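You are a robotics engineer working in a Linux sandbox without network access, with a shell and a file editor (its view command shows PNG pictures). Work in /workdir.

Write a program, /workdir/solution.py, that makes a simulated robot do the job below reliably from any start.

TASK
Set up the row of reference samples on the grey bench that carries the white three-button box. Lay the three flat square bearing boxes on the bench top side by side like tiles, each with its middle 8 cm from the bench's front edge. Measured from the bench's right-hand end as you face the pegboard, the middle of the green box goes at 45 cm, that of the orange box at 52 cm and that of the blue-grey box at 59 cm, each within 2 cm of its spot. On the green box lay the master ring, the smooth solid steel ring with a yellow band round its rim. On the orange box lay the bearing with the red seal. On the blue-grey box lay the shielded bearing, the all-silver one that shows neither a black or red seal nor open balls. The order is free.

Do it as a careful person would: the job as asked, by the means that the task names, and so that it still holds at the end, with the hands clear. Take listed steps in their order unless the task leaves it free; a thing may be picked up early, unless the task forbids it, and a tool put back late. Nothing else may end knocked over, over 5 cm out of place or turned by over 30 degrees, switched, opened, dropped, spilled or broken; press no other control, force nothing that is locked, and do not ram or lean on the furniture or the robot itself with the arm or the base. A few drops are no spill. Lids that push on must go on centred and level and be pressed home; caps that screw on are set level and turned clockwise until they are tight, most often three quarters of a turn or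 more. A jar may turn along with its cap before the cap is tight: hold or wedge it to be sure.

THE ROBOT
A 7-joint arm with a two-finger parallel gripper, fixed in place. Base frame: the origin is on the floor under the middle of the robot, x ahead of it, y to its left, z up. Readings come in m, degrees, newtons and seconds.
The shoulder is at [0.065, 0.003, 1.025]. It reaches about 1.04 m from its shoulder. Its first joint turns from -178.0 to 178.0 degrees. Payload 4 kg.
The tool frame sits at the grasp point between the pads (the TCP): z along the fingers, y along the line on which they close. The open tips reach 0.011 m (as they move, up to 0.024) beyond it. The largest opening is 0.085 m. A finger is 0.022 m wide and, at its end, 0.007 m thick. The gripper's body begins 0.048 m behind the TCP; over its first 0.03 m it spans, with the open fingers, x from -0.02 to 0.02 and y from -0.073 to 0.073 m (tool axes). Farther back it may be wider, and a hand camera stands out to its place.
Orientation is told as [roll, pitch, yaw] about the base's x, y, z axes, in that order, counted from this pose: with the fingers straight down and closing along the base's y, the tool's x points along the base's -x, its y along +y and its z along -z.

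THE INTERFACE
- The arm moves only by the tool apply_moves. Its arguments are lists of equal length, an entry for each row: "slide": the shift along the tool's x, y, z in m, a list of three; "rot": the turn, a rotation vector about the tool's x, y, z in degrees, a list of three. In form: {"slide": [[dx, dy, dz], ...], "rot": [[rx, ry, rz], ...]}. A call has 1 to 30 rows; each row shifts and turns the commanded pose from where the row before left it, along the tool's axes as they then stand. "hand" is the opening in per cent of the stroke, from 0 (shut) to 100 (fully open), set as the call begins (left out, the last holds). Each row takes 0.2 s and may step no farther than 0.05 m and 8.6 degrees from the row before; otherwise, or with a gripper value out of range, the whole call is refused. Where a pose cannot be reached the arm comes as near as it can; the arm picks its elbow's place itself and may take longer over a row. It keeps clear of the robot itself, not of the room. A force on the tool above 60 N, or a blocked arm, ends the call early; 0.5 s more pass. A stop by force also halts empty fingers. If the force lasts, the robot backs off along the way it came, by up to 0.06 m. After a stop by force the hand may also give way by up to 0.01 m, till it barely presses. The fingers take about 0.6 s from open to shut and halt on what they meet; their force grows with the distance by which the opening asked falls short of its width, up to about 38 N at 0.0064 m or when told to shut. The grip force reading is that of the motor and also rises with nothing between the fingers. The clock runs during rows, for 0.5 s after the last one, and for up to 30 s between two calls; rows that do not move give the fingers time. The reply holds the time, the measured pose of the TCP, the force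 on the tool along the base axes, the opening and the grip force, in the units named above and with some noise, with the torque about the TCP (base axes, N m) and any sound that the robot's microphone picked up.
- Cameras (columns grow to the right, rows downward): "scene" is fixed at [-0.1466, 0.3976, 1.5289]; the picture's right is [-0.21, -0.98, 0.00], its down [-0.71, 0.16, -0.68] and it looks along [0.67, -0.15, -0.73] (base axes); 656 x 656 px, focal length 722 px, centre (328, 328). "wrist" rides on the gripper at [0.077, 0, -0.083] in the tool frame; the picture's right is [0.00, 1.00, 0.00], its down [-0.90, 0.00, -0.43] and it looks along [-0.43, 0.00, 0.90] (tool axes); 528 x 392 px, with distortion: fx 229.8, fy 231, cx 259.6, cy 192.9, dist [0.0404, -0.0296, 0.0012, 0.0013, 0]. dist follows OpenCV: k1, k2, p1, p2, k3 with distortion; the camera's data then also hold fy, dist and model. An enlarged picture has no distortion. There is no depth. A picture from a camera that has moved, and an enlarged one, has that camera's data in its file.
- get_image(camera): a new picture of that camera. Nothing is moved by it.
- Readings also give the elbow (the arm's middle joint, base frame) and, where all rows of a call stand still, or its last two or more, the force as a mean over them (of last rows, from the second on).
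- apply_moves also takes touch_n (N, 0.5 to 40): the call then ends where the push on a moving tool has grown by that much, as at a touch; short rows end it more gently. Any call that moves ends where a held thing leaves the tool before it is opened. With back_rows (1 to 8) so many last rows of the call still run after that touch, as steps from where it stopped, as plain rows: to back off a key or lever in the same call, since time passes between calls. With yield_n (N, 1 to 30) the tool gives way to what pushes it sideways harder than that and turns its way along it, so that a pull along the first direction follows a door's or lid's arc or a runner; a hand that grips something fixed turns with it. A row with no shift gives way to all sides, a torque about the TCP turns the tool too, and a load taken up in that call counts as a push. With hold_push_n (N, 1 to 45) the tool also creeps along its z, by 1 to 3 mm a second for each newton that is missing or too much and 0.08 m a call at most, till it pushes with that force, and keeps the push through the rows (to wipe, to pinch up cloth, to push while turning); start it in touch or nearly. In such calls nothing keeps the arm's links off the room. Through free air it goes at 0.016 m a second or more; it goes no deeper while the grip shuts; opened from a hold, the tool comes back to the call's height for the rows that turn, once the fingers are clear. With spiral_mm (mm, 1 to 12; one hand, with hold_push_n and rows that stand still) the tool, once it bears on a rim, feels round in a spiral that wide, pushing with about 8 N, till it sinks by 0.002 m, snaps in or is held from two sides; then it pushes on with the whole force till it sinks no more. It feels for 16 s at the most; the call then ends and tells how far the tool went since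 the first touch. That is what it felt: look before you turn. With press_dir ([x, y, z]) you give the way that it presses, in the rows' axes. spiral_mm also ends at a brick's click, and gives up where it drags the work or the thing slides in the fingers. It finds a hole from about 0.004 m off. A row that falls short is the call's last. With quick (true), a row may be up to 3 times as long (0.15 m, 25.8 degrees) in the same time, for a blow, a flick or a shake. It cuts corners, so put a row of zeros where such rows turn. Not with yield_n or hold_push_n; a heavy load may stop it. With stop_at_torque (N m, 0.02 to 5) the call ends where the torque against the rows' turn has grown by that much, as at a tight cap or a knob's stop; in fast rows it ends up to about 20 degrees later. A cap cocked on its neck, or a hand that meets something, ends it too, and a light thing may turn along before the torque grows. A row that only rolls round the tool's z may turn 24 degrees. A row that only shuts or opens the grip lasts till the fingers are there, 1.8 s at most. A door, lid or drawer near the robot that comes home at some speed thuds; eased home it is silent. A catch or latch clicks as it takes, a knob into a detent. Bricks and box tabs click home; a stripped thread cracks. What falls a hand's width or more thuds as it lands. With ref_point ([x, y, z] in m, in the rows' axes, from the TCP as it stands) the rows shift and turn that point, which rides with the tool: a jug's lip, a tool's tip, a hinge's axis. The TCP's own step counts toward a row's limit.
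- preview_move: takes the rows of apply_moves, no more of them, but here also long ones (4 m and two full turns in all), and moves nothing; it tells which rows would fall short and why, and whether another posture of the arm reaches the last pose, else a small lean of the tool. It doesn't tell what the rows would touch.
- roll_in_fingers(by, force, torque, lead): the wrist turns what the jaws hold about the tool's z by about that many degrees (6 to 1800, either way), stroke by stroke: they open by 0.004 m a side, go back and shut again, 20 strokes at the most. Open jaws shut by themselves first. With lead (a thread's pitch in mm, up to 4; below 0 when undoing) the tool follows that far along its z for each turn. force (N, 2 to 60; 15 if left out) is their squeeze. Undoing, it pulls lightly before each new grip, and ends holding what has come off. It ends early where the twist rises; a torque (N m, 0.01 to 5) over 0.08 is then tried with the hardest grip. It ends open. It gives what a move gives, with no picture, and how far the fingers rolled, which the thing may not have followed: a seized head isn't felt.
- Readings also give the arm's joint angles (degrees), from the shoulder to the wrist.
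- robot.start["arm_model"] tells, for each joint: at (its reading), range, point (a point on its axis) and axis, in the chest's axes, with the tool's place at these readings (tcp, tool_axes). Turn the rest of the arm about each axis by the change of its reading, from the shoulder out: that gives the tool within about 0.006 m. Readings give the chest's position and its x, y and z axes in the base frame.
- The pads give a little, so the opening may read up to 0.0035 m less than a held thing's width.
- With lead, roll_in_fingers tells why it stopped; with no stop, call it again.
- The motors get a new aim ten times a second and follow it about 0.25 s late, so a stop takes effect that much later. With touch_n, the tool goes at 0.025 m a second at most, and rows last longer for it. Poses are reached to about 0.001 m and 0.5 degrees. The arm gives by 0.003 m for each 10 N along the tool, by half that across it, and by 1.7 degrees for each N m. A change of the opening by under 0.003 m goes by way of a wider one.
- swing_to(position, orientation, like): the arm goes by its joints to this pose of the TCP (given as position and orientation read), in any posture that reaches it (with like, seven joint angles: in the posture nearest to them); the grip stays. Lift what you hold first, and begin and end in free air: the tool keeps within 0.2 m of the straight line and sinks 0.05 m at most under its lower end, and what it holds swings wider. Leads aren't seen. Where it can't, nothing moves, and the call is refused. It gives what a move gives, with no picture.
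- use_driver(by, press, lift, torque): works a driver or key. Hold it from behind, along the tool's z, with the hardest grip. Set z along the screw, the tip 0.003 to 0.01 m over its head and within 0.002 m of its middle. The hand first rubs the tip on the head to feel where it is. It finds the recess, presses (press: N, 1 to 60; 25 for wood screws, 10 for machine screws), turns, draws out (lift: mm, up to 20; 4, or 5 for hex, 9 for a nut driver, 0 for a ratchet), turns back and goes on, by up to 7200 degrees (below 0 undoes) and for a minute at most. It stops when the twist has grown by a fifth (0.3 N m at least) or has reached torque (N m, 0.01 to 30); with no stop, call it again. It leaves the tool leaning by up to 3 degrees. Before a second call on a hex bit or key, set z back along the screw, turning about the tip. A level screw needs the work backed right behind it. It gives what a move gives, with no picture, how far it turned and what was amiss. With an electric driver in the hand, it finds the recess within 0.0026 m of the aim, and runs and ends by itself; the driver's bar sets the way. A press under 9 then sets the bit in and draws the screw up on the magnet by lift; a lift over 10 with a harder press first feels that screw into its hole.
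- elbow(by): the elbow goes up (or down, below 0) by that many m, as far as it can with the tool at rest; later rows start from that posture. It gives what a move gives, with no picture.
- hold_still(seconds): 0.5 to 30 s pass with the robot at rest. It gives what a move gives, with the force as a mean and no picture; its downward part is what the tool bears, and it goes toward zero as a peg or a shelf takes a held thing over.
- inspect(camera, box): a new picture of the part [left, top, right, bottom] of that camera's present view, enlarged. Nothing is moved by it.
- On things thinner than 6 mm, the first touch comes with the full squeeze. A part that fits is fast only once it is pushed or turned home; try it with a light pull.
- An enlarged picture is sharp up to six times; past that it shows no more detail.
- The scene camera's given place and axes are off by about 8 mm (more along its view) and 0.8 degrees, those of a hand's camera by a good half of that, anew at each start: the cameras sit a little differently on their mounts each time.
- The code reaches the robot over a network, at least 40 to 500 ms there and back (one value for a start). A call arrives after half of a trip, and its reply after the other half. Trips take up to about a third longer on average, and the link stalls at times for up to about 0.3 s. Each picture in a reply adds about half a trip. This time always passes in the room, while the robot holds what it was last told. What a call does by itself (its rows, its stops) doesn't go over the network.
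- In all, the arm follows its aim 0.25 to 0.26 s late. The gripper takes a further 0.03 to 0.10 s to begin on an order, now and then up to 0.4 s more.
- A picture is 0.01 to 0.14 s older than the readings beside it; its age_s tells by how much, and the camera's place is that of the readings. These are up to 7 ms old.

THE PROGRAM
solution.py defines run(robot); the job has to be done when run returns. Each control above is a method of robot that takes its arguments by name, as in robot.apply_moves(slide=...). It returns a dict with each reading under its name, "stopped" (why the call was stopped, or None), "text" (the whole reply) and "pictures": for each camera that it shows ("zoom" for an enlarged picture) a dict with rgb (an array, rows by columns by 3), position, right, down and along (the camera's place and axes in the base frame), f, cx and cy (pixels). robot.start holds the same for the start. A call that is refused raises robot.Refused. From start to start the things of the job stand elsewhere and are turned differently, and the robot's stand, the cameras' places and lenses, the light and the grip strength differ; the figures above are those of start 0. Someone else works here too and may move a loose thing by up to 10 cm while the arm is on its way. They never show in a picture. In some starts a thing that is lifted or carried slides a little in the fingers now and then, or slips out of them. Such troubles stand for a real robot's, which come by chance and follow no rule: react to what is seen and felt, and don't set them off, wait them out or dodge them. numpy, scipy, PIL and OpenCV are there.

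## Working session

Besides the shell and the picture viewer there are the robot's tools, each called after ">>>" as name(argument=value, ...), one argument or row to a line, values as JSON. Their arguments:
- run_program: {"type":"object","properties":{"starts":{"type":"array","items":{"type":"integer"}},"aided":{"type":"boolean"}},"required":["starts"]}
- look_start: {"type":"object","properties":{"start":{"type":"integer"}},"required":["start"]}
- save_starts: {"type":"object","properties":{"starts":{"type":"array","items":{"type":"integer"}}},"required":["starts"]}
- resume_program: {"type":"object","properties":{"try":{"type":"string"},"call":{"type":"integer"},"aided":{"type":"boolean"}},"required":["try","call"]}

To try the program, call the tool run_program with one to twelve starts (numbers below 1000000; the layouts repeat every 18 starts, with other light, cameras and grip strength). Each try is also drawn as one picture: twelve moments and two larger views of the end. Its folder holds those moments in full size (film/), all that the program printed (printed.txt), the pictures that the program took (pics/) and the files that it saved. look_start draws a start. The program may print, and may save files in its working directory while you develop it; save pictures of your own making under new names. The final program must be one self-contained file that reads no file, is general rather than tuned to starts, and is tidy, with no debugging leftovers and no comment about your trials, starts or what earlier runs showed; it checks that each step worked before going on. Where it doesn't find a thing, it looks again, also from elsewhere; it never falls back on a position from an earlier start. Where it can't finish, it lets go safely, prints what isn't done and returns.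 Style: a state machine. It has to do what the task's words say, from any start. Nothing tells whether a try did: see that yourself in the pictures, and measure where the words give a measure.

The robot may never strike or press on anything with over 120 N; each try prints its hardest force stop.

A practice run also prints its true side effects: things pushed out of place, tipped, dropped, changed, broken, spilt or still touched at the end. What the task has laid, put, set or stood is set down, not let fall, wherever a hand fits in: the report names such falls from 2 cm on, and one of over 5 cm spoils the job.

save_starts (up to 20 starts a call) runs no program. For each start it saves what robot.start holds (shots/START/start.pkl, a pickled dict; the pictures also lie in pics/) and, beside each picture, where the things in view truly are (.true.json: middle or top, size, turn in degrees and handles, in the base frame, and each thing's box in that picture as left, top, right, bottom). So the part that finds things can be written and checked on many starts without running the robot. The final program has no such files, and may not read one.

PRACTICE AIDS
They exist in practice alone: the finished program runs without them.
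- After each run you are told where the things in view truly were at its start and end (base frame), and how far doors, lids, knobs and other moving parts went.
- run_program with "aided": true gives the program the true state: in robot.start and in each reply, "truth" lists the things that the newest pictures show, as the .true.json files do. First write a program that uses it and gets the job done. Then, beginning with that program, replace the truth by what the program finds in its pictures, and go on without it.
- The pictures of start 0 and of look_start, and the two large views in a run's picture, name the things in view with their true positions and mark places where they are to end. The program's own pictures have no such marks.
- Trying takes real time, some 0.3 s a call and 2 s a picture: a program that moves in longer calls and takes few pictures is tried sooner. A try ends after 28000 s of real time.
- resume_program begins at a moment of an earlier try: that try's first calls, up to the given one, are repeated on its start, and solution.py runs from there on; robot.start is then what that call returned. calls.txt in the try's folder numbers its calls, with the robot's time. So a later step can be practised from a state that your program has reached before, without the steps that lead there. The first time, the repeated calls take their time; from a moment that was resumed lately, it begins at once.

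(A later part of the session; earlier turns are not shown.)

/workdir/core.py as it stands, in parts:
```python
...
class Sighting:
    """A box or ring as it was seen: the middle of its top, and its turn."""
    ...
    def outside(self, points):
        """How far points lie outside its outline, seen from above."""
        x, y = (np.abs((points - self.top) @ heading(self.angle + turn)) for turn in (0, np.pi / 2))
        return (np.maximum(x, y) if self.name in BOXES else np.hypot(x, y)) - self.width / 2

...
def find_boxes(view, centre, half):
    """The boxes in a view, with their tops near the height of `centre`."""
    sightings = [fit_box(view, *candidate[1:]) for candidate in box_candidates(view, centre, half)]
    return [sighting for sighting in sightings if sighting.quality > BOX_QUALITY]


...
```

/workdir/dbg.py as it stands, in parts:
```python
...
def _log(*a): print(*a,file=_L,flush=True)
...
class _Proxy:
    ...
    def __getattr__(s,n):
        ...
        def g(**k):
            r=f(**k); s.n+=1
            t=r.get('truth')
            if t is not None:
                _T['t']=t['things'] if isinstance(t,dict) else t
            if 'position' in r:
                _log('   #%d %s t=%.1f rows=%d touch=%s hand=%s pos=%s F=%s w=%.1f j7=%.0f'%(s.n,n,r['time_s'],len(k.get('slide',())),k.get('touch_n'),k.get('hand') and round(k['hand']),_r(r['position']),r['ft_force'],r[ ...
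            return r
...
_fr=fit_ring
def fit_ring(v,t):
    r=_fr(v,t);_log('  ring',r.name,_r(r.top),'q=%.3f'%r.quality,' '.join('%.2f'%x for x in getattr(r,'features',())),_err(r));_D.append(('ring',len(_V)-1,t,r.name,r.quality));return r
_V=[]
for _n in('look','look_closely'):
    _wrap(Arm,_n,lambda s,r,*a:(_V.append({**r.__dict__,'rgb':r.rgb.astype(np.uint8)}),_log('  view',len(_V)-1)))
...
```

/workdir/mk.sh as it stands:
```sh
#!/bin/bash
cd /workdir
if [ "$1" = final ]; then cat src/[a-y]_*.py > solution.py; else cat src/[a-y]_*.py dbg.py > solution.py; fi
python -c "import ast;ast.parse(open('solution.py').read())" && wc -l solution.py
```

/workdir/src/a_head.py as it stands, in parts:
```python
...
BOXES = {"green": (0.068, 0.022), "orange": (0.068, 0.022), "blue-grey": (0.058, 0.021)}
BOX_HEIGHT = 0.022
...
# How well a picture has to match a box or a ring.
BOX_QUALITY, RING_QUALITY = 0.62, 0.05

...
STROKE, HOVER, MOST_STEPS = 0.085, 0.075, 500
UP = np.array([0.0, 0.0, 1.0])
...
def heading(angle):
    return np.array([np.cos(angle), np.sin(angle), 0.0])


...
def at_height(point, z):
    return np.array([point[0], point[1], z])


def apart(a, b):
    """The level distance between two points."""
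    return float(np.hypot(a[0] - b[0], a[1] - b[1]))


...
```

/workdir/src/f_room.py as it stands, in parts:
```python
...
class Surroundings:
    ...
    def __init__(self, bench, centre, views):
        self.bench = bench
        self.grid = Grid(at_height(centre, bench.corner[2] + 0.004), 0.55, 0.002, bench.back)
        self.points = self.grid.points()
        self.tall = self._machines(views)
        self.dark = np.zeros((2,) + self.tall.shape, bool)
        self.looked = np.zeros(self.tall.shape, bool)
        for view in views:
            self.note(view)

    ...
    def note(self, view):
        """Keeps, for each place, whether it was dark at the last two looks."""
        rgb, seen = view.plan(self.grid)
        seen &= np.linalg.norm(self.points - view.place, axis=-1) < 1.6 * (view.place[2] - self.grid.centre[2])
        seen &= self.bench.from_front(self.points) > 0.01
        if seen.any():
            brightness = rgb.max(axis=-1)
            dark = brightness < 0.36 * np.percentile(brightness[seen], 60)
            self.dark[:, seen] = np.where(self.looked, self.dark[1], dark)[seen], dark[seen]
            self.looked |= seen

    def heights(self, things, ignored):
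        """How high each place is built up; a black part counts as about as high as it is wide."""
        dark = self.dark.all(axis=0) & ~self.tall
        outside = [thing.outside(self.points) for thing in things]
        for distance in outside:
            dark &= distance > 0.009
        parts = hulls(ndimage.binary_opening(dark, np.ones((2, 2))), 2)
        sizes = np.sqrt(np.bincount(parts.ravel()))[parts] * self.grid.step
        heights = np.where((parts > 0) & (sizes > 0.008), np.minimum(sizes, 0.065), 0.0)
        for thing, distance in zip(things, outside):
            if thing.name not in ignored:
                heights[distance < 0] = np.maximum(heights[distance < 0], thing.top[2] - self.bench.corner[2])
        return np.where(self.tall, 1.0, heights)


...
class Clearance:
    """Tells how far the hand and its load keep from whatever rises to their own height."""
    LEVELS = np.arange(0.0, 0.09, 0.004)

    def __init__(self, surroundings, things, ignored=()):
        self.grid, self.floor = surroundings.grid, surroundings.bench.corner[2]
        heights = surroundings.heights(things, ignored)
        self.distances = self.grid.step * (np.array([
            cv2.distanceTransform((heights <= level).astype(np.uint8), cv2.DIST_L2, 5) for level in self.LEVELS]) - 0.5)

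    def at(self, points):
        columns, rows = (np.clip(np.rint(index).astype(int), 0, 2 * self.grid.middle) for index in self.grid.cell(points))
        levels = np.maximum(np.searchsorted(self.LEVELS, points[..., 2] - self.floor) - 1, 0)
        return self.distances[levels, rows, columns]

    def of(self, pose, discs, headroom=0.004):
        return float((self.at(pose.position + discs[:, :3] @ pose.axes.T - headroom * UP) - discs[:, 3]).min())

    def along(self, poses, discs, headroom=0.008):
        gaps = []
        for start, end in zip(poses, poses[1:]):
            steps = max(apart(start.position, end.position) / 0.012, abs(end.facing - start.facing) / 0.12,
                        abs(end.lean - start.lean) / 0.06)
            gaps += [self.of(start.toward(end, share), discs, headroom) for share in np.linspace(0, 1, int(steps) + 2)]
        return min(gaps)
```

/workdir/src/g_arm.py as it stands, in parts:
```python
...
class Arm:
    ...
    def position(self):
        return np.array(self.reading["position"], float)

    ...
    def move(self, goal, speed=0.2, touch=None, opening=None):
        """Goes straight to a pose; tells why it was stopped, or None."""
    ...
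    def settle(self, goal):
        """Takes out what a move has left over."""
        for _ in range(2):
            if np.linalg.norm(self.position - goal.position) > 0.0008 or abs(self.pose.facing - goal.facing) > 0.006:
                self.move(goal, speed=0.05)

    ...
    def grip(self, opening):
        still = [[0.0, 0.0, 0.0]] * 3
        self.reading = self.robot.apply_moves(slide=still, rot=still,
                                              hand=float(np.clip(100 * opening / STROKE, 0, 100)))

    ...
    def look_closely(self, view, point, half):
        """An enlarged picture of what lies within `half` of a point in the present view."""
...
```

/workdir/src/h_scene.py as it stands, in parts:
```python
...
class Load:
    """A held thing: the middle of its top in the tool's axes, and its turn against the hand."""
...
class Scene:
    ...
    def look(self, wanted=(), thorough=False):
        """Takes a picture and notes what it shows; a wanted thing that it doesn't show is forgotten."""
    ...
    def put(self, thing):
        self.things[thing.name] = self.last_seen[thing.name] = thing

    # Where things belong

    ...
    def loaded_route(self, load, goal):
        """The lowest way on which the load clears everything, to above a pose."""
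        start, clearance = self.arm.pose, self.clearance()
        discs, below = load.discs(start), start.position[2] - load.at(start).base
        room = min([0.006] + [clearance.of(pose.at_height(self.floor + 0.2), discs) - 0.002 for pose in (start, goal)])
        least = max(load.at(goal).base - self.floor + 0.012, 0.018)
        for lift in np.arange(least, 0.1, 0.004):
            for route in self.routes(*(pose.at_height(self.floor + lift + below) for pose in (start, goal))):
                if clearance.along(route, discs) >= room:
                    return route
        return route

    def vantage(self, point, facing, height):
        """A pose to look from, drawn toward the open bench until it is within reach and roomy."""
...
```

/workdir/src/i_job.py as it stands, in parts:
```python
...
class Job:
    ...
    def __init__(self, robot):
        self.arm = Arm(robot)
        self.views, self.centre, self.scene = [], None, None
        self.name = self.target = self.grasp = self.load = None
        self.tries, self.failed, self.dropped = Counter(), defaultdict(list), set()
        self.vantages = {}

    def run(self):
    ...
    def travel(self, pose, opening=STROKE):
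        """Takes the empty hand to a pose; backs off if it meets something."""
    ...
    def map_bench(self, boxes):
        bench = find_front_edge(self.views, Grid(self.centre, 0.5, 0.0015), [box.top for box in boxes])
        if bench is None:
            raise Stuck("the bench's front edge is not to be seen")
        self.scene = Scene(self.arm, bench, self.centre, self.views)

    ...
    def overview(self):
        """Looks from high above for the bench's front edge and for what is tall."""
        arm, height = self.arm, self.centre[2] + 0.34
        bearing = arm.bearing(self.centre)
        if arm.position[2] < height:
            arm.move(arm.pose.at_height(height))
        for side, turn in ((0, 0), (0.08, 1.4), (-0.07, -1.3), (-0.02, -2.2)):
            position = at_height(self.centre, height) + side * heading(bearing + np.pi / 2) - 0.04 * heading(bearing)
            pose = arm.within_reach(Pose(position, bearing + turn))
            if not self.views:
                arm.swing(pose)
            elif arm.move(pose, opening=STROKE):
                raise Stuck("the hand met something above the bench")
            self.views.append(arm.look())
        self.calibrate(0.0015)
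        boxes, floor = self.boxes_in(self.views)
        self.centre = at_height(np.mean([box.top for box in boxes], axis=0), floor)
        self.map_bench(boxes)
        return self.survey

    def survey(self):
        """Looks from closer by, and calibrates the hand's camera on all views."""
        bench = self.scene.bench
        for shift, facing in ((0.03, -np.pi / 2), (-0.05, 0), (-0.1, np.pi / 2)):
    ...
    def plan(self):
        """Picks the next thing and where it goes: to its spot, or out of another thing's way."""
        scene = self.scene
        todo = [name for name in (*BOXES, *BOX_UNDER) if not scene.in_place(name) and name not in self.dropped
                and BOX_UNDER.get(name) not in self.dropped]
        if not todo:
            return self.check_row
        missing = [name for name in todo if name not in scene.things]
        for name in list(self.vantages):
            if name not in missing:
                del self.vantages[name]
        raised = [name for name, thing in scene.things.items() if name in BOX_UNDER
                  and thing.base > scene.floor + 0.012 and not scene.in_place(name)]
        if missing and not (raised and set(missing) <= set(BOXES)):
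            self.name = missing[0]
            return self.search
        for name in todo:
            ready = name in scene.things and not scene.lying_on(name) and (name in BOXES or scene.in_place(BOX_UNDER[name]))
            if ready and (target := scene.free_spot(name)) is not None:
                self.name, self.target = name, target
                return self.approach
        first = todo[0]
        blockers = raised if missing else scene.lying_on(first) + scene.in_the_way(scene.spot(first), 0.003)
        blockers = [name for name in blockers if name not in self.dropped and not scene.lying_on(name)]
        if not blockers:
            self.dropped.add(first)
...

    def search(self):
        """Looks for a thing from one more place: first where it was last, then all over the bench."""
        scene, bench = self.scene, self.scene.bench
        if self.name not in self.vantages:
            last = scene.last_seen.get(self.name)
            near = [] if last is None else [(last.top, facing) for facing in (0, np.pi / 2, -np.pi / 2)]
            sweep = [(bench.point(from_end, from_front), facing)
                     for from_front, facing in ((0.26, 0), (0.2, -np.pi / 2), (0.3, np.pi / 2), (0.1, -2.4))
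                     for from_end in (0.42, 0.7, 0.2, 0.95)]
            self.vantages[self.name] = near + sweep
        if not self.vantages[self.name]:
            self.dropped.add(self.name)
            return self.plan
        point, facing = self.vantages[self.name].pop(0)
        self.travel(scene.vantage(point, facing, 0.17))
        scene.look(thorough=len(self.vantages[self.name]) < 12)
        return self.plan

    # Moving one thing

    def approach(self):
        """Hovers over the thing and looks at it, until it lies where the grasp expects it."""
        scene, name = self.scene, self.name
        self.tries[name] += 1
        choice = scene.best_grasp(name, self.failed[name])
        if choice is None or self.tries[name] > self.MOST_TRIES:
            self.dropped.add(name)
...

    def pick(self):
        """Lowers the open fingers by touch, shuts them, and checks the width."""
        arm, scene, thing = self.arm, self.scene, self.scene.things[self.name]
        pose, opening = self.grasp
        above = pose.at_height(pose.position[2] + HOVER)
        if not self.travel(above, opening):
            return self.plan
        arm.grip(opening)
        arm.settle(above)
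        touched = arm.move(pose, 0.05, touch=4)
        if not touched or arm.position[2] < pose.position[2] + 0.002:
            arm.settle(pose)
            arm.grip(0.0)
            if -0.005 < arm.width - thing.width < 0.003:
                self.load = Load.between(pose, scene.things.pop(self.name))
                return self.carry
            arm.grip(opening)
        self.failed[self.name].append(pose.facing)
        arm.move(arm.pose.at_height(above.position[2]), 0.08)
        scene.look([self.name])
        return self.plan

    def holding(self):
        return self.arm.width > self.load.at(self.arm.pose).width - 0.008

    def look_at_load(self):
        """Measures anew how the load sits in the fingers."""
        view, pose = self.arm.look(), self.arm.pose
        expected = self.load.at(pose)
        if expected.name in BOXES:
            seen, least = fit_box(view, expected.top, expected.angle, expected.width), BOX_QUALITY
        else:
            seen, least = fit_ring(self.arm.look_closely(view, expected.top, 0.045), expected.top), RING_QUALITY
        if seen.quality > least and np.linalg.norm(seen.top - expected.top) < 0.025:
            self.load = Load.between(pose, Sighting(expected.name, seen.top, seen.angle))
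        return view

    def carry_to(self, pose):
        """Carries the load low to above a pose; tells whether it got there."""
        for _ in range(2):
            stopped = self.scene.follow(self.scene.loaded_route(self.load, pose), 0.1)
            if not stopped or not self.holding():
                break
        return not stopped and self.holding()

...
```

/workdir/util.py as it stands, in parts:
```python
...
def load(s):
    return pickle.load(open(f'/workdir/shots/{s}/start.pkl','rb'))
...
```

View /workdir/view/maps.png

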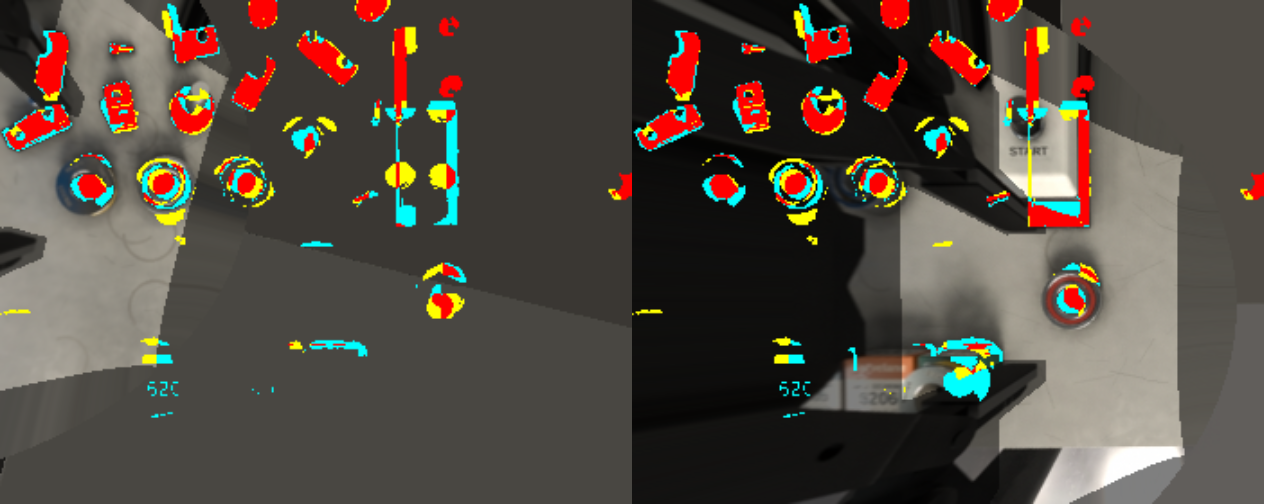

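```bash
cd /workdir && python - <<'EOF'
def sub(f,*pairs):
    s=open(f).read()
    for a,b in pairs:
        assert s.count(a)==1,(f,a,s.count(a))
        s=s.replace(a,b)
    open(f,'w').write(s)
open('ed.py','w').write('''def sub(f,*pairs):
    f='/workdir/'+f
    s=open(f).read()
    for a,b in pairs:
        assert s.count(a)==1,(f,a,s.count(a))
        s=s.replace(a,b)
    open(f,'w').write(s)
def between(f,a,b,new):
    f='/workdir/'+f
    s=open(f).read();assert s.count(a)==1,(a,s.count(a));i=s.index(a);j=s.index(b,i+1) if b else len(s)
    open(f,'w').write(s[:i]+new+s[j:])
''')
EOF
python - <<'EOF'
import sys;sys.path.insert(0,'/workdir')
from ed import *
sub('src/f_room.py',
("""        self.dark = np.zeros((2,) + self.tall.shape, bool)
        self.looked = np.zeros(self.tall.shape, bool)
""","""        self.dark, self.looks = np.zeros((2,) + self.tall.shape)
"""),
('''"""Keeps, for each place, whether it was dark at the last two looks."""''','''"""Keeps, for each place, the share of the latest looks at which it was dark."""'''),
("""            dark = brightness < 0.36 * np.percentile(brightness[seen], 60)
            self.dark[:, seen] = np.where(self.looked, self.dark[1], dark)[seen], dark[seen]
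            self.looked |= seen
""","""            dark = brightness < 0.32 * np.percentile(brightness[seen], 60)
            self.looks += seen
            self.dark[seen] += (dark - self.dark)[seen] / np.minimum(self.looks[seen], 3)

    def clear(self, thing):
        \"\"\"Forgets the dark places that belong to a thing.\"\"\"
        self.dark[thing.outside(self.points) < 0.012] = 0.0
"""),
("dark = self.dark.all(axis=0) & ~self.tall","dark = (self.dark > 0.52) & ~self.tall"),
("dark &= distance > 0.009","dark &= distance > 0.012"),
("LEVELS = np.arange(0.0, 0.09, 0.004)","LEVELS = np.array([0.0, 0.011, 0.0165, 0.0225, 0.03, 0.0385, 0.046, 0.055, 0.066])"),
("def along(self, poses, discs, headroom=0.008):","def along(self, poses, discs, headroom=0.007):"))
sub('src/h_scene.py',
("""        self.things[thing.name] = self.last_seen[thing.name] = thing
""","""        self.things[thing.name] = self.last_seen[thing.name] = thing
        self.surroundings.clear(thing)
"""),
("        least = max(load.at(goal).base - self.floor + 0.012, 0.018)\n        for lift in np.arange(least, 0.1, 0.004):","        least = max(load.at(goal).base - self.floor + 0.012, 0.018)\n        for lift in least + np.cumsum([0] + [0.004] * 8 + [0.01] * 4):"))
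sub('src/a_head.py',("0.62, 0.05","0.62, 0.075"))
sub('src/g_arm.py',("> 0.0008 or abs(self.pose.facing - goal.facing) > 0.006","> 0.0013 or abs(self.pose.facing - goal.facing) > 0.009"))
sub('src/i_job.py',
("        self.vantages = {}\n","        self.vantages = None\n"),
("""        self.map_bench(boxes)
        return self.find_end
""","""        self.map_bench(boxes)
        for view in self.views[-3:]:
            for box in find_boxes(view, self.centre + BOX_HEIGHT * UP, 0.3):
                self.scene.note(view, box)
        return self.find_end
"""),
("""        for name in list(self.vantages):
            if name not in missing:
                del self.vantages[name]
""",""),
("""            self.name = missing[0]
            return self.search
""","""            self.name = missing[0]
            return self.search
        self.vantages = None
"""))
between('src/i_job.py','    def search(self):','    # Moving one thing','''    def search(self):
        """Looks for a thing from one more place: first where it was last, then all over the bench."""
        scene, bench = self.scene, self.scene.bench
        if self.vantages is None:
            last = scene.last_seen.get(self.name)
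            near = [] if last is None else [(last.top, facing) for facing in (0, np.pi / 2, -np.pi / 2)]
            self.vantages = near + [(bench.point(from_end, from_front), facing)
                                    for from_front, facing in ((0.26, 0), (0.2, -np.pi / 2), (0.3, np.pi / 2), (0.1, -2.4))
                                    for from_end in (0.4, 0.66, 0.2, 0.92)]
        if not self.vantages:
            self.dropped.add(self.name)
            return self.plan
        point, facing = self.vantages.pop(0)
        self.travel(scene.vantage(point, facing, 0.17))
        scene.look(thorough=len(self.vantages) < 12)
        return self.plan

''')
between('src/i_job.py','    def pick(self):','    def carry_to(self, pose):','''    def pick(self):
        """Lowers the open fingers by touch, shuts them, and checks what they hold."""
        arm, scene, thing = self.arm, self.scene, self.scene.things[self.name]
        pose, opening = self.grasp
        above = pose.at_height(pose.position[2] + HOVER)
        if not self.travel(above, opening):
            return self.plan
        if abs(arm.width - opening) > 0.002:
            arm.grip(opening)
        arm.settle(above)
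        touched = arm.move(pose, 0.05, touch=4)
        if not touched or arm.position[2] < pose.position[2] + 0.002:
            arm.settle(pose)
            arm.grip(0.0)
            if -0.005 < arm.width - thing.width < 0.003:
                self.load = Load.between(arm.pose, thing)
                self.look_at_load()
                if apart(self.load.at(arm.pose).top, thing.top) < 0.008:
                    del scene.things[self.name]
                    return self.carry
            self.load = None
            arm.grip(opening)
        arm.move(arm.pose.at_height(above.position[2]), 0.08)
        scene.look([self.name])
        if self.name in scene.things and apart(scene.things[self.name].top, thing.top) < 0.01:
            self.failed[self.name].append(pose.facing)
        return self.plan

    def holding(self):
        return self.arm.width > self.load.at(self.arm.pose).width - 0.008

    def look_at_load(self):
        """Measures anew how the load sits in the fingers."""
        view, pose = self.arm.look(), self.arm.pose
        expected = self.load.at(pose)
        if expected.name in BOXES:
            found = [box for box in find_boxes(view, expected.top, 0.04) if box.name == expected.name]
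        else:
            view = self.arm.look_closely(view, expected.top, 0.05)
            rings = [fit_ring(view, expected.top + shift * heading(pose.facing)) for shift in (0, 0.008, -0.008, 0.016, -0.016)]
            found = [ring for ring in rings if ring.quality > RING_QUALITY]
        found = [thing for thing in found if apart(thing.top, expected.top) < 0.04 and abs(thing.base - expected.base) < 0.014]
        if found:
            best = max(found, key=lambda thing: thing.quality)
            self.load = Load.between(pose, Sighting(expected.name, best.top, best.angle))

''')
sub('dbg.py',("_D.append(('ring',len(_V)-1,t,r.name,r.quality));","_D.append(('ring',len(_V)-1,t,r.name,r.quality));"),("r=_fr(v,t);_log(","r=_fr(v,t)\n    if _D and _D[-1][1]==len(_V)-1: return r\n    _log("),("('STOP '+str(r['stopped']))","('STOP '+str(r['stopped'])[:110])"))
EOF
./mk.sh
```

```text
1469 solution.py
```

>>> run_program(
  starts=[1,2,3,4,5,6,17,10],
  aided=true,
)

```text
start 1: the program ran to its end; ended at 295 s after 181 calls; force stops 0; side effects: none; picture: runs/006_start1/film.png
truly, at the start (base frame, m): bearing box middle [0.254, 0.58, 0.811], turned -45.0 degrees; width bench top top [0.482, 0.635, 0.8], turned -45.0 degrees; bearing box middle [0.375, 0.474, 0.811], turned -45.0 degrees; bearing box middle [0.488, 0.361, 0.81], turned -45.0 degrees; width master ring middle [0.382, 0.608, 0.808], turned 72.0 degrees; red sealed bearing middle [0.591, 0.212, 0.808], turned 90.0 degrees; shielded bearing middle [0.587, 0.467, 0.808], turned -19.0 degrees; inner ring middle [0.442, 0.548, 0.808], turned to -0.0 degrees (shut 0.0, open 360.0); black sealed bearing middle [0.442, 0.548, 0.808], turned 9.0 degrees; probe holder middle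 [0.389, 0.693, 0.82], turned -20.0 degrees; inner ring middle [0.502, 0.488, 0.808], turned to -0.0 degrees (shut 0.0, open 360.0); open bearing middle [0.502, 0.488, 0.808], turned -171.0 degrees; sensor bracket middle [0.47, 0.647, 0.821], turned 55.0 degrees
truly, at the end (base frame, m): bearing box middle [0.471, 0.211, 0.811], turned -45.0 degrees; width bench top top [0.482, 0.635, 0.8], turned -45.0 degrees; bearing box middle [0.42, 0.261, 0.811], turned -45.0 degrees; bearing box middle [0.369, 0.311, 0.81], turned -46.0 degrees; width master ring middle [0.47, 0.212, 0.83], turned 116.0 degrees; red sealed bearing middle [0.42, 0.261, 0.83], turned 120.0 degrees; shielded bearing middle [0.37, 0.31, 0.829], turned -39.0 degrees; inner ring middle [0.42, 0.261, 0.83], turned to 0.0 degrees (shut 0.0, open 360.0); inner ring middle [0.37, 0.31, 0.829], turned to 0.8 degrees (shut 0.0, open 360.0); m-six by twenty-two cap screw middle [0.589, 0.381, 0.805], turned -25.0 degrees; inner ring middle [0.502, 0.488, 0.808], turned to -0.0 degrees (shut 0.0, open 360.0); open bearing middle [0.502, 0.488, 0.808], turned -171.0 degrees; width gauge start button middle [0.706, 0.303, 0.858], slid to -0.0 (shut 0.0, open 0.004); inner ring middle [0.442, 0.548, 0.808], turned to -0.0 degrees (shut 0.0, open 360.0); black sealed bearing middle [0.442, 0.548, 0.808], turned 9.0 degrees; m-six by twenty-two cap screw middle [0.667, 0.44, 0.805], turned 35.0 degrees
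truly, parts that move: inner ring turns from 0 (shut) to 360 (open) degrees: -0 at the start, -0 to -0 on the way, -0 at the end; inner ring turns from 0 (shut) to 360 (open) degrees: -0 at the start, -0 to -0 on the way, -0 at the end; inner ring turns from 0 (shut) to 360 (open) degrees: -0 at the start, -0 to -0 on the way, -0 at the end; inner ring turns from 0 (shut) to 360 (open) degrees: -0 at the start, -0 to -0 on the way, -0 at the end; width gauge start button slides from 0 (shut) to 4 (open) mm: -0 at the start, -0 to -0 on the way, -0 at the end; width gauge zero button slides from 0 (shut) to 4 (open) mm: -0 at the start, -0 to -0 on the way, -0 at the end; width gauge stop button slides from 0 (shut) to 4 (open) mm: -0 at the start, -0 to -0 on the way, -0 at the end; inner ring turns from 0 (shut) to 360 (open) degrees: -0 at the start, -0 to -0 on the way, -0 at the end
The row of samples is set up.
sea:ma sea:ma app:gr rec:gr app:gr app:or rec:or app:or app:bl app:ma app:re app:sh app:sh che

start 2: the program ran to its end; ended at 326 s after 180 calls; force stops 0; side effects: none; picture: runs/006_start2/film.png
truly, at the start (base frame, m): bearing box middle [0.217, 0.617, 0.811], turned -45.0 degrees; width bench top top [0.447, 0.67, 0.8], turned -45.0 degrees; bearing box middle [0.337, 0.511, 0.811], turned -45.0 degrees; bearing box middle [0.45, 0.398, 0.81], turned -45.0 degrees; width master ring middle [0.327, 0.639, 0.808], turned -59.0 degrees; red sealed bearing middle [0.549, 0.257, 0.808], turned -45.0 degrees; shielded bearing middle [0.549, 0.504, 0.808], turned -19.0 degrees; inner ring middle [0.404, 0.585, 0.808], turned to -0.0 degrees (shut 0.0, open 360.0); black sealed bearing middle [0.404, 0.585, 0.808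], turned 9.0 degrees; inner ring middle [0.465, 0.525, 0.808], turned to -0.0 degrees (shut 0.0, open 360.0); open bearing middle [0.465, 0.525, 0.808], turned -171.0 degrees
truly, at the end (base frame, m): bearing box middle [0.434, 0.247, 0.811], turned -45.0 degrees; width bench top top [0.447, 0.67, 0.8], turned -45.0 degrees; bearing box middle [0.384, 0.297, 0.811], turned -45.0 degrees; bearing box middle [0.337, 0.347, 0.81], turned -45.0 degrees; width master ring middle [0.433, 0.246, 0.83], turned -59.0 degrees; red sealed bearing middle [0.383, 0.297, 0.83], turned -34.0 degrees; shielded bearing middle [0.337, 0.347, 0.829], turned -35.0 degrees; inner ring middle [0.383, 0.297, 0.83], turned to -0.3 degrees (shut 0.0, open 360.0); inner ring middle [0.337, 0.347, 0.829], turned to 0.0 degrees (shut 0.0, open 360.0); m-six by twenty-two cap screw middle [0.552, 0.418, 0.805], turned -25.0 degrees; inner ring middle [0.465, 0.525, 0.808], turned to -0.0 degrees (shut 0.0, open 360.0); open bearing middle [0.465, 0.525, 0.808], turned -171.0 degrees; width gauge start button middle [0.67, 0.338, 0.858], slid to -0.0 (shut 0.0, open 0.004); inner ring middle [0.404, 0.585, 0.808], turned to -0.0 degrees (shut 0.0, open 360.0); black sealed bearing middle [0.404, 0.585, 0.808], turned 9.0 degrees; m-six by twenty-two cap screw middle [0.63, 0.478, 0.805], turned 35.0 degrees
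truly, parts that move: inner ring turns from 0 (shut) to 360 (open) degrees: -0 at the start, -0 to -0 on the way, -0 at the end; inner ring turns from 0 (shut) to 360 (open) degrees: -0 at the start, -0 to -0 on the way, -0 at the end; inner ring turns from 0 (shut) to 360 (open) degrees: -0 at the start, -0 to -0 on the way, -0 at the end; inner ring turns from 0 (shut) to 360 (open) degrees: -0 at the start, -0 to -0 on the way, -0 at the end; width gauge start button slides from 0 (shut) to 4 (open) mm: -0 at the start, -0 to -0 on the way, -0 at the end; width gauge zero button slides from 0 (shut) to 4 (open) mm: -0 at the start, -0 to -0 on the way, -0 at the end; inner ring turns from 0 (shut) to 360 (open) degrees: -0 at the start, -0 to -0 on the way, -0 at the end; inner ring turns from 0 (shut) to 360 (open) degrees: 0 at the start, 0 to 0 on the way, -0 at the end
The row of samples is set up.
sea:ma sea:ma sea:ma sea:ma app:gr app:or app:bl app:ma app:re sea:re app:re sea:re app:re app:sh che

start 3: the program ran to its end; ended at 271 s after 163 calls; force stops 0; side effects: none; picture: runs/006_start3/film.png
truly, at the start (base frame, m): bearing box middle [0.31, 0.524, 0.811], turned -45.0 degrees; width bench top top [0.482, 0.635, 0.8], turned -45.0 degrees; bearing box middle [0.43, 0.418, 0.811], turned -45.0 degrees; bearing box middle [0.544, 0.305, 0.81], turned -45.0 degrees; width master ring middle [0.437, 0.552, 0.808], turned 72.0 degrees; red sealed bearing middle [0.602, 0.217, 0.808], turned 45.0 degrees; shielded bearing middle [0.643, 0.411, 0.808], turned -19.0 degrees; inner ring middle [0.602, 0.217, 0.808], turned to -0.0 degrees (shut 0.0, open 360.0); m-six by twenty-two cap screw middle [0.645, 0.325, 0.805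], turned -25.0 degrees; width gauge start button middle [0.706, 0.303, 0.858], slid to -0.0 (shut 0.0, open 0.004); open bearing middle [0.558, 0.432, 0.808], turned -171.0 degrees; inner ring middle [0.558, 0.432, 0.808], turned to -0.0 degrees (shut 0.0, open 360.0); inner ring middle [0.643, 0.411, 0.808], turned to -0.0 degrees (shut 0.0, open 360.0); inner ring middle [0.498, 0.492, 0.808], turned to -0.0 degrees (shut 0.0, open 360.0); black sealed bearing middle [0.498, 0.492, 0.808], turned 9.0 degrees; width bench upper right drawer key middle [0.595, -0.028, 0.713], turned to -0.0 degrees (shut 0.0, open 90.0)
truly, at the end (base frame, m): bearing box middle [0.474, 0.208, 0.811], turned -45.0 degrees; width bench top top [0.482, 0.635, 0.8], turned -45.0 degrees; bearing box middle [0.421, 0.261, 0.811], turned -45.0 degrees; bearing box middle [0.372, 0.31, 0.81], turned -45.0 degrees; width master ring middle [0.473, 0.206, 0.83], turned 132.0 degrees; red sealed bearing middle [0.421, 0.26, 0.83], turned 90.0 degrees; shielded bearing middle [0.371, 0.31, 0.829], turned -34.0 degrees; inner ring middle [0.421, 0.26, 0.83], turned to -0.0 degrees (shut 0.0, open 360.0); inner ring middle [0.371, 0.31, 0.829], turned to 0.0 degrees (shut 0.0, open 360.0); open bearing middle [0.558, 0.432, 0.808], turned -171.0 degrees; inner ring middle [0.558, 0.432, 0.808], turned to -0.0 degrees (shut 0.0, open 360.0); m-six by twenty-two cap screw middle [0.645, 0.325, 0.805], turned -25.0 degrees; inner ring middle [0.498, 0.492, 0.808], turned to -0.0 degrees (shut 0.0, open 360.0); black sealed bearing middle [0.498, 0.492, 0.808], turned 9.0 degrees; width gauge start button middle [0.706, 0.303, 0.858], slid to -0.0 (shut 0.0, open 0.004); locating mandrel middle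 [0.579, 0.531, 0.817], turned -45.0 degrees
truly, parts that move: inner ring turns from 0 (shut) to 360 (open) degrees: -0 at the start, -0 to -0 on the way, -0 at the end; width gauge start button slides from 0 (shut) to 4 (open) mm: -0 at the start, -0 to -0 on the way, -0 at the end; inner ring turns from 0 (shut) to 360 (open) degrees: -0 at the start, -0 to -0 on the way, -0 at the end; inner ring turns from 0 (shut) to 360 (open) degrees: -0 at the start, -0 to -0 on the way, -0 at the end; inner ring turns from 0 (shut) to 360 (open) degrees: -0 at the start, -0 to -0 on the way, -0 at the end; width bench upper right drawer key turns from 0 (shut) to 90 (open) degrees: -0 at the start, -0 to -0 on the way, -0 at the end; width gauge zero button slides from 0 (shut) to 4 (open) mm: -0 at the start, -0 to -0 on the way, -0 at the end; inner ring turns from 0 (shut) to 360 (open) degrees: -0 at the start, -0 to -0 on the way, -0 at the end
The row of samples is set up.
sea:ma sea:ma app:gr app:or app:or app:bl app:ma app:re app:sh che

start 4: the program ran to its end; ended at 278 s after 166 calls; force stops 0; side effects: none; picture: runs/006_start4/film.png
truly, at the start (base frame, m): bearing box middle [0.283, 0.551, 0.811], turned -45.0 degrees; width bench top top [0.518, 0.599, 0.8], turned -45.0 degrees; bearing box middle [0.404, 0.445, 0.811], turned -45.0 degrees; bearing box middle [0.517, 0.332, 0.81], turned -45.0 degrees; width master ring middle [0.411, 0.579, 0.808], turned 72.0 degrees; red sealed bearing middle [0.593, 0.209, 0.808], turned -116.0 degrees; shielded bearing middle [0.616, 0.438, 0.808], turned -19.0 degrees; open bearing middle [0.531, 0.459, 0.808], turned -171.0 degrees; inner ring middle [0.531, 0.459, 0.808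], turned to -0.0 degrees (shut 0.0, open 360.0); inner ring middle [0.471, 0.519, 0.808], turned to -0.0 degrees (shut 0.0, open 360.0); black sealed bearing middle [0.471, 0.519, 0.808], turned 9.0 degrees; inner ring middle [0.593, 0.209, 0.808], turned to -0.0 degrees (shut 0.0, open 360.0); m-six by twenty-two cap screw middle [0.618, 0.352, 0.805], turned -25.0 degrees; inner ring middle [0.616, 0.438, 0.808], turned to -0.0 degrees (shut 0.0, open 360.0); locating mandrel middle [0.552, 0.558, 0.817], turned -45.0 degrees; sensor bracket middle [0.499, 0.618, 0.821], turned 55.0 degrees
truly, at the end (base frame, m): bearing box middle [0.509, 0.175, 0.811], turned -135.0 degrees; width bench top top [0.518, 0.599, 0.8], turned -45.0 degrees; bearing box middle [0.456, 0.224, 0.811], turned -45.0 degrees; bearing box middle [0.406, 0.274, 0.81], turned -135.0 degrees; width master ring middle [0.508, 0.175, 0.83], turned 116.0 degrees; red sealed bearing middle [0.457, 0.225, 0.83], turned -146.0 degrees; shielded bearing middle [0.407, 0.276, 0.829], turned -39.0 degrees; inner ring middle [0.457, 0.225, 0.83], turned to -0.0 degrees (shut 0.0, open 360.0); inner ring middle [0.407, 0.276, 0.829], turned to 1.5 degrees (shut 0.0, open 360.0); m-six by twenty-two cap screw middle [0.618, 0.352, 0.805], turned -25.0 degrees; open bearing middle [0.531, 0.459, 0.808], turned -171.0 degrees; inner ring middle [0.531, 0.459, 0.808], turned to -0.0 degrees (shut 0.0, open 360.0); inner ring middle [0.471, 0.519, 0.808], turned to -0.0 degrees (shut 0.0, open 360.0); black sealed bearing middle [0.471, 0.519, 0.808], turned 9.0 degrees; m-six by twenty-two cap screw middle [0.696, 0.411, 0.805], turned 35.0 degrees; locating mandrel middle [0.552, 0.558, 0.817], turned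 -45.0 degrees
truly, parts that move: inner ring turns from 0 (shut) to 360 (open) degrees: -0 at the start, -0 to -0 on the way, -0 at the end; inner ring turns from 0 (shut) to 360 (open) degrees: -0 at the start, -0 to -0 on the way, -0 at the end; inner ring turns from 0 (shut) to 360 (open) degrees: -0 at the start, -0 to -0 on the way, -0 at the end; inner ring turns from 0 (shut) to 360 (open) degrees: -0 at the start, -0 to -0 on the way, 0 at the end; inner ring turns from 0 (shut) to 360 (open) degrees: -0 at the start, -0 to -0 on the way, -0 at the end; width gauge start button slides from 0 (shut) to 4 (open) mm: -0 at the start, -0 to -0 on the way, -0 at the end; width gauge zero button slides from 0 (shut) to 4 (open) mm: -0 at the start, -0 to -0 on the way, -0 at the end; inner ring turns from 0 (shut) to 360 (open) degrees: 0 at the start, 0 to 0 on the way, 0 at the end
The row of samples is set up.
sea:ma sea:ma app:gr app:or app:bl rec:bl app:bl app:ma app:re app:sh che

start 5: the program ran to its end; ended at 423 s after 212 calls; force stops 0; side effects: none; picture: runs/006_start5/film.png
truly, at the start (base frame, m): bearing box middle [0.226, 0.537, 0.811], turned -45.0 degrees; width bench top top [0.447, 0.599, 0.8], turned -45.0 degrees; bearing box middle [0.346, 0.431, 0.811], turned -45.0 degrees; bearing box middle [0.459, 0.318, 0.81], turned -45.0 degrees; width master ring middle [0.353, 0.566, 0.808], turned 72.0 degrees; red sealed bearing middle [0.516, 0.243, 0.808], turned -150.0 degrees; shielded bearing middle [0.558, 0.424, 0.808], turned -19.0 degrees; open bearing middle [0.474, 0.446, 0.808], turned -171.0 degrees; inner ring middle [0.474, 0.446, 0.808], turned to -0.0 degrees (shut 0.0, open 360.0);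 inner ring middle [0.413, 0.506, 0.808], turned to -0.0 degrees (shut 0.0, open 360.0); black sealed bearing middle [0.413, 0.506, 0.808], turned 9.0 degrees; inner ring middle [0.516, 0.243, 0.808], turned to -0.0 degrees (shut 0.0, open 360.0); m-six by twenty-two cap screw middle [0.561, 0.338, 0.805], turned -25.0 degrees; inner ring middle [0.558, 0.424, 0.808], turned to -0.0 degrees (shut 0.0, open 360.0); locating mandrel middle [0.495, 0.545, 0.817], turned -45.0 degrees; sensor bracket middle [0.442, 0.605, 0.821], turned 55.0 degrees
truly, at the end (base frame, m): bearing box middle [0.437, 0.176, 0.811], turned -45.0 degrees; width bench top top [0.447, 0.599, 0.8], turned -45.0 degrees; bearing box middle [0.385, 0.226, 0.811], turned -45.0 degrees; bearing box middle [0.335, 0.275, 0.81], turned -45.0 degrees; width master ring middle [0.437, 0.175, 0.83], turned 117.0 degrees; red sealed bearing middle [0.386, 0.226, 0.83], turned -165.0 degrees; shielded bearing middle [0.336, 0.274, 0.829], turned -18.0 degrees; inner ring middle [0.386, 0.226, 0.83], turned to -0.0 degrees (shut 0.0, open 360.0); inner ring middle [0.336, 0.274, 0.829], turned to -0.0 degrees (shut 0.0, open 360.0); m-six by twenty-two cap screw middle [0.561, 0.338, 0.805], turned -25.0 degrees; open bearing middle [0.474, 0.446, 0.808], turned -171.0 degrees; inner ring middle [0.474, 0.446, 0.808], turned to -0.0 degrees (shut 0.0, open 360.0); width gauge start button middle [0.67, 0.268, 0.858], slid to -0.0 (shut 0.0, open 0.004); inner ring middle [0.413, 0.506, 0.808], turned to -0.0 degrees (shut 0.0, open 360.0); black sealed bearing middle [0.413, 0.506, 0.808], turned 9.0 degrees; m-six by twenty-two cap screw middle [0.639, 0.398, 0.805], turned 35.0 degrees
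truly, parts that move: inner ring turns from 0 (shut) to 360 (open) degrees: -0 at the start, -0 to -0 on the way, -0 at the end; inner ring turns from 0 (shut) to 360 (open) degrees: -0 at the start, -0 to -0 on the way, -0 at the end; inner ring turns from 0 (shut) to 360 (open) degrees: -0 at the start, -0 to -0 on the way, 0 at the end; inner ring turns from 0 (shut) to 360 (open) degrees: -0 at the start, -0 to -0 on the way, -0 at the end; width gauge start button slides from 0 (shut) to 4 (open) mm: -0 at the start, -0 to -0 on the way, -0 at the end; width bench upper right drawer key turns from 0 (shut) to 90 (open) degrees: -0 at the start, -0 to -0 on the way, -0 at the end; width gauge stop button slides from 0 (shut) to 4 (open) mm: -0 at the start, -0 to -0 on the way, -0 at the end; inner ring turns from 0 (shut) to 360 (open) degrees: -0 at the start, -0 to -0 on the way, -0 at the end
The row of samples is set up.
sea:ma sea:ma app:gr app:or app:bl app:bl app:ma app:re app:re app:re app:sh app:sh che

start 6: the program ran to its end; ended at 380 s after 218 calls; force stops 0; side effects: none; picture: runs/006_start6/film.png
truly, at the start (base frame, m): bearing box middle [0.176, 0.517, 0.811], turned -45.0 degrees; width bench top top [0.412, 0.564, 0.8], turned -45.0 degrees; bearing box middle [0.296, 0.411, 0.811], turned -45.0 degrees; bearing box middle [0.409, 0.298, 0.81], turned -45.0 degrees; width master ring middle [0.303, 0.545, 0.808], turned 72.0 degrees; red sealed bearing middle [0.496, 0.193, 0.808], turned -80.0 degrees; shielded bearing middle [0.508, 0.404, 0.808], turned -19.0 degrees; black sealed bearing middle [0.363, 0.485, 0.808], turned 9.0 degrees; inner ring middle [0.363, 0.485, 0.808], turned to -0.0 degrees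 (shut 0.0, open 360.0); probe holder middle [0.31, 0.63, 0.82], turned -20.0 degrees; sensor bracket middle [0.392, 0.584, 0.821], turned 55.0 degrees; inner ring middle [0.423, 0.425, 0.808], turned to -0.0 degrees (shut 0.0, open 360.0); open bearing middle [0.423, 0.425, 0.808], turned -171.0 degrees; locating mandrel middle [0.445, 0.524, 0.817], turned -45.0 degrees; toe clamp middle [0.374, 0.673, 0.818], turned 35.0 degrees; m-six by twenty-two cap screw middle [0.44, 0.628, 0.805], turned -45.0 degrees
truly, at the end (base frame, m): bearing box middle [0.404, 0.136, 0.811], turned -135.0 degrees; width bench top top [0.412, 0.564, 0.8], turned -45.0 degrees; bearing box middle [0.352, 0.189, 0.811], turned -45.0 degrees; bearing box middle [0.3, 0.239, 0.81], turned -45.0 degrees; width master ring middle [0.402, 0.137, 0.83], turned 117.0 degrees; red sealed bearing middle [0.352, 0.189, 0.83], turned -81.0 degrees; shielded bearing middle [0.297, 0.241, 0.829], turned -18.0 degrees; inner ring middle [0.352, 0.189, 0.83], turned to 0.0 degrees (shut 0.0, open 360.0); inner ring middle [0.297, 0.241, 0.829], turned to -0.0 degrees (shut 0.0, open 360.0); m-six by twenty-two cap screw middle [0.511, 0.318, 0.805], turned -25.0 degrees; inner ring middle [0.423, 0.425, 0.808], turned to -0.0 degrees (shut 0.0, open 360.0); open bearing middle [0.423, 0.425, 0.808], turned -171.0 degrees; width gauge start button middle [0.635, 0.232, 0.858], slid to -0.0 (shut 0.0, open 0.004); black sealed bearing middle [0.363, 0.485, 0.808], turned 9.0 degrees; inner ring middle [0.363, 0.485, 0.808], turned to -0.0 degrees (shut 0.0, open 360.0); m-six by twenty-two cap screw middle [0.588, 0.377, 0.805], turned 35.0 degrees
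truly, parts that move: inner ring turns from 0 (shut) to 360 (open) degrees: -0 at the start, -0 to -0 on the way, -0 at the end; inner ring turns from 0 (shut) to 360 (open) degrees: -0 at the start, -0 to -0 on the way, -0 at the end; inner ring turns from 0 (shut) to 360 (open) degrees: -0 at the start, -0 to -0 on the way, -0 at the end; inner ring turns from 0 (shut) to 360 (open) degrees: -0 at the start, -0 to -0 on the way, -0 at the end; width gauge start button slides from 0 (shut) to 4 (open) mm: -0 at the start, -0 to -0 on the way, -0 at the end; inner ring turns from 0 (shut) to 360 (open) degrees: -0 at the start, -0 to -0 on the way, -0 at the end; width gauge zero button slides from 0 (shut) to 4 (open) mm: -0 at the start, -0 to -0 on the way, -0 at the end; inner ring turns from 0 (shut) to 360 (open) degrees: 0 at the start, 0 to 0 on the way, 0 at the end
The row of samples is set up.
sea:ma sea:ma app:gr app:or app:bl app:ma app:re app:sh app:sh app:sh che

start 17: the program ran to its end; ended at 264 s after 151 calls; force stops 0; side effects: none; picture: runs/006_start17/film.png
truly, at the start (base frame, m): bearing box middle [0.344, 0.49, 0.811], turned -45.0 degrees; width bench top top [0.518, 0.599, 0.8], turned -45.0 degrees; bearing box middle [0.465, 0.384, 0.811], turned -45.0 degrees; bearing box middle [0.578, 0.271, 0.81], turned -45.0 degrees; width master ring middle [0.472, 0.518, 0.808], turned 72.0 degrees; red sealed bearing middle [0.663, 0.163, 0.808], turned -97.0 degrees; shielded bearing middle [0.677, 0.377, 0.808], turned -19.0 degrees; inner ring middle [0.532, 0.458, 0.808], turned to -0.0 degrees (shut 0.0, open 360.0); black sealed bearing middle [0.532, 0.458, 0.808], turned 9.0 degrees; probe holder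 middle [0.479, 0.603, 0.82], turned -20.0 degrees; sensor bracket middle [0.56, 0.557, 0.821], turned 55.0 degrees; open bearing middle [0.592, 0.398, 0.808], turned -171.0 degrees; inner ring middle [0.592, 0.398, 0.808], turned to -0.0 degrees (shut 0.0, open 360.0); locating mandrel middle [0.613, 0.497, 0.817], turned -45.0 degrees; toe clamp middle [0.542, 0.646, 0.818], turned 35.0 degrees
truly, at the end (base frame, m): bearing box middle [0.508, 0.173, 0.811], turned -46.0 degrees; width bench top top [0.518, 0.599, 0.8], turned -45.0 degrees; bearing box middle [0.456, 0.224, 0.811], turned -45.0 degrees; bearing box middle [0.406, 0.273, 0.81], turned -45.0 degrees; width master ring middle [0.507, 0.173, 0.83], turned 117.0 degrees; red sealed bearing middle [0.455, 0.225, 0.83], turned -126.0 degrees; shielded bearing middle [0.406, 0.272, 0.829], turned -93.0 degrees; inner ring middle [0.455, 0.225, 0.83], turned to -0.0 degrees (shut 0.0, open 360.0); inner ring middle [0.406, 0.272, 0.829], turned to -0.0 degrees (shut 0.0, open 360.0); open bearing middle [0.592, 0.398, 0.808], turned -171.0 degrees; inner ring middle [0.592, 0.398, 0.808], turned to -0.0 degrees (shut 0.0, open 360.0); m-six by twenty-two cap screw middle [0.679, 0.291, 0.805], turned -25.0 degrees; inner ring middle [0.532, 0.458, 0.808], turned to -0.0 degrees (shut 0.0, open 360.0); black sealed bearing middle [0.532, 0.458, 0.808], turned 9.0 degrees; width gauge start button middle [0.741, 0.267, 0.858], slid to -0.0 (shut 0.0, open 0.004); locating mandrel middle [0.613, 0.497, 0.817], turned -45.0 degrees
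truly, parts that move: inner ring turns from 0 (shut) to 360 (open) degrees: -0 at the start, -0 to -0 on the way, -0 at the end; inner ring turns from 0 (shut) to 360 (open) degrees: -0 at the start, -0 to -0 on the way, -0 at the end; inner ring turns from 0 (shut) to 360 (open) degrees: -0 at the start, -0 to -0 on the way, -0 at the end; inner ring turns from 0 (shut) to 360 (open) degrees: -0 at the start, -0 to -0 on the way, -0 at the end; width gauge start button slides from 0 (shut) to 4 (open) mm: -0 at the start, -0 to -0 on the way, -0 at the end; inner ring turns from 0 (shut) to 360 (open) degrees: -0 at the start, -0 to -0 on the way, -0 at the end; width gauge zero button slides from 0 (shut) to 4 (open) mm: -0 at the start, -0 to -0 on the way, -0 at the end; inner ring turns from 0 (shut) to 360 (open) degrees: 0 at the start, 0 to 0 on the way, 0 at the end
The row of samples is set up.
sea:ma sea:ma app:gr app:or app:bl app:ma app:re app:sh che

start 10: the program ran to its end; ended at 279 s after 159 calls; force stops 0; side effects: none; picture: runs/006_start10/film.png
truly, at the start (base frame, m): bearing box middle [0.305, 0.529, 0.811], turned -45.0 degrees; width bench top top [0.483, 0.635, 0.8], turned -45.0 degrees; bearing box middle [0.426, 0.423, 0.811], turned -45.0 degrees; bearing box middle [0.539, 0.31, 0.81], turned -45.0 degrees; width master ring middle [0.433, 0.557, 0.808], turned 72.0 degrees; red sealed bearing middle [0.581, 0.222, 0.808], turned -115.0 degrees; shielded bearing middle [0.638, 0.416, 0.808], turned -19.0 degrees; black sealed bearing middle [0.493, 0.497, 0.808], turned 9.0 degrees; inner ring middle [0.493, 0.497, 0.808], turned to -0.0 degrees (shut 0.0, open 360.0); probe holder middle [0.44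, 0.642, 0.82], turned -20.0 degrees; sensor bracket middle [0.521, 0.596, 0.821], turned 55.0 degrees; open bearing middle [0.553, 0.437, 0.808], turned -171.0 degrees; inner ring middle [0.553, 0.437, 0.808], turned to -0.0 degrees (shut 0.0, open 360.0); toe clamp middle [0.503, 0.684, 0.818], turned 35.0 degrees; locating mandrel middle [0.574, 0.536, 0.817], turned -45.0 degrees
truly, at the end (base frame, m): bearing box middle [0.473, 0.209, 0.811], turned -45.0 degrees; width bench top top [0.483, 0.635, 0.8], turned -45.0 degrees; bearing box middle [0.422, 0.26, 0.811], turned -45.0 degrees; bearing box middle [0.372, 0.311, 0.81], turned -45.0 degrees; width master ring middle [0.472, 0.209, 0.83], turned 117.0 degrees; red sealed bearing middle [0.423, 0.259, 0.83], turned -117.0 degrees; shielded bearing middle [0.371, 0.311, 0.829], turned -35.0 degrees; inner ring middle [0.423, 0.259, 0.83], turned to -0.3 degrees (shut 0.0, open 360.0); inner ring middle [0.371, 0.311, 0.829], turned to -0.0 degrees (shut 0.0, open 360.0); inner ring middle [0.553, 0.437, 0.808], turned to -0.0 degrees (shut 0.0, open 360.0); open bearing middle [0.553, 0.437, 0.808], turned -171.0 degrees; m-six by twenty-two cap screw middle [0.64, 0.33, 0.805], turned -25.0 degrees; black sealed bearing middle [0.493, 0.497, 0.808], turned 9.0 degrees; inner ring middle [0.493, 0.497, 0.808], turned to -0.0 degrees (shut 0.0, open 360.0); width gauge start button middle [0.706, 0.303, 0.858], slid to -0.0 (shut 0.0, open 0.004); locating mandrel middle [0.574, 0.536, 0.817], turned -45.0 degrees
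truly, parts that move: inner ring turns from 0 (shut) to 360 (open) degrees: -0 at the start, -0 to -0 on the way, -0 at the end; inner ring turns from 0 (shut) to 360 (open) degrees: -0 at the start, -0 to -0 on the way, -0 at the end; inner ring turns from 0 (shut) to 360 (open) degrees: -0 at the start, -0 to -0 on the way, -0 at the end; inner ring turns from 0 (shut) to 360 (open) degrees: -0 at the start, -0 to -0 on the way, -0 at the end; inner ring turns from 0 (shut) to 360 (open) degrees: -0 at the start, -0 to -0 on the way, -0 at the end; width gauge start button slides from 0 (shut) to 4 (open) mm: -0 at the start, -0 to -0 on the way, -0 at the end; width gauge zero button slides from 0 (shut) to 4 (open) mm: -0 at the start, -0 to -0 on the way, -0 at the end; inner ring turns from 0 (shut) to 360 (open) degrees: -0.3 at the start, -0.3 to -0.3 on the way, -0.3 at the end
The row of samples is set up.
sea:ma sea:ma app:gr app:or app:or app:bl app:ma app:re app:sh che
```

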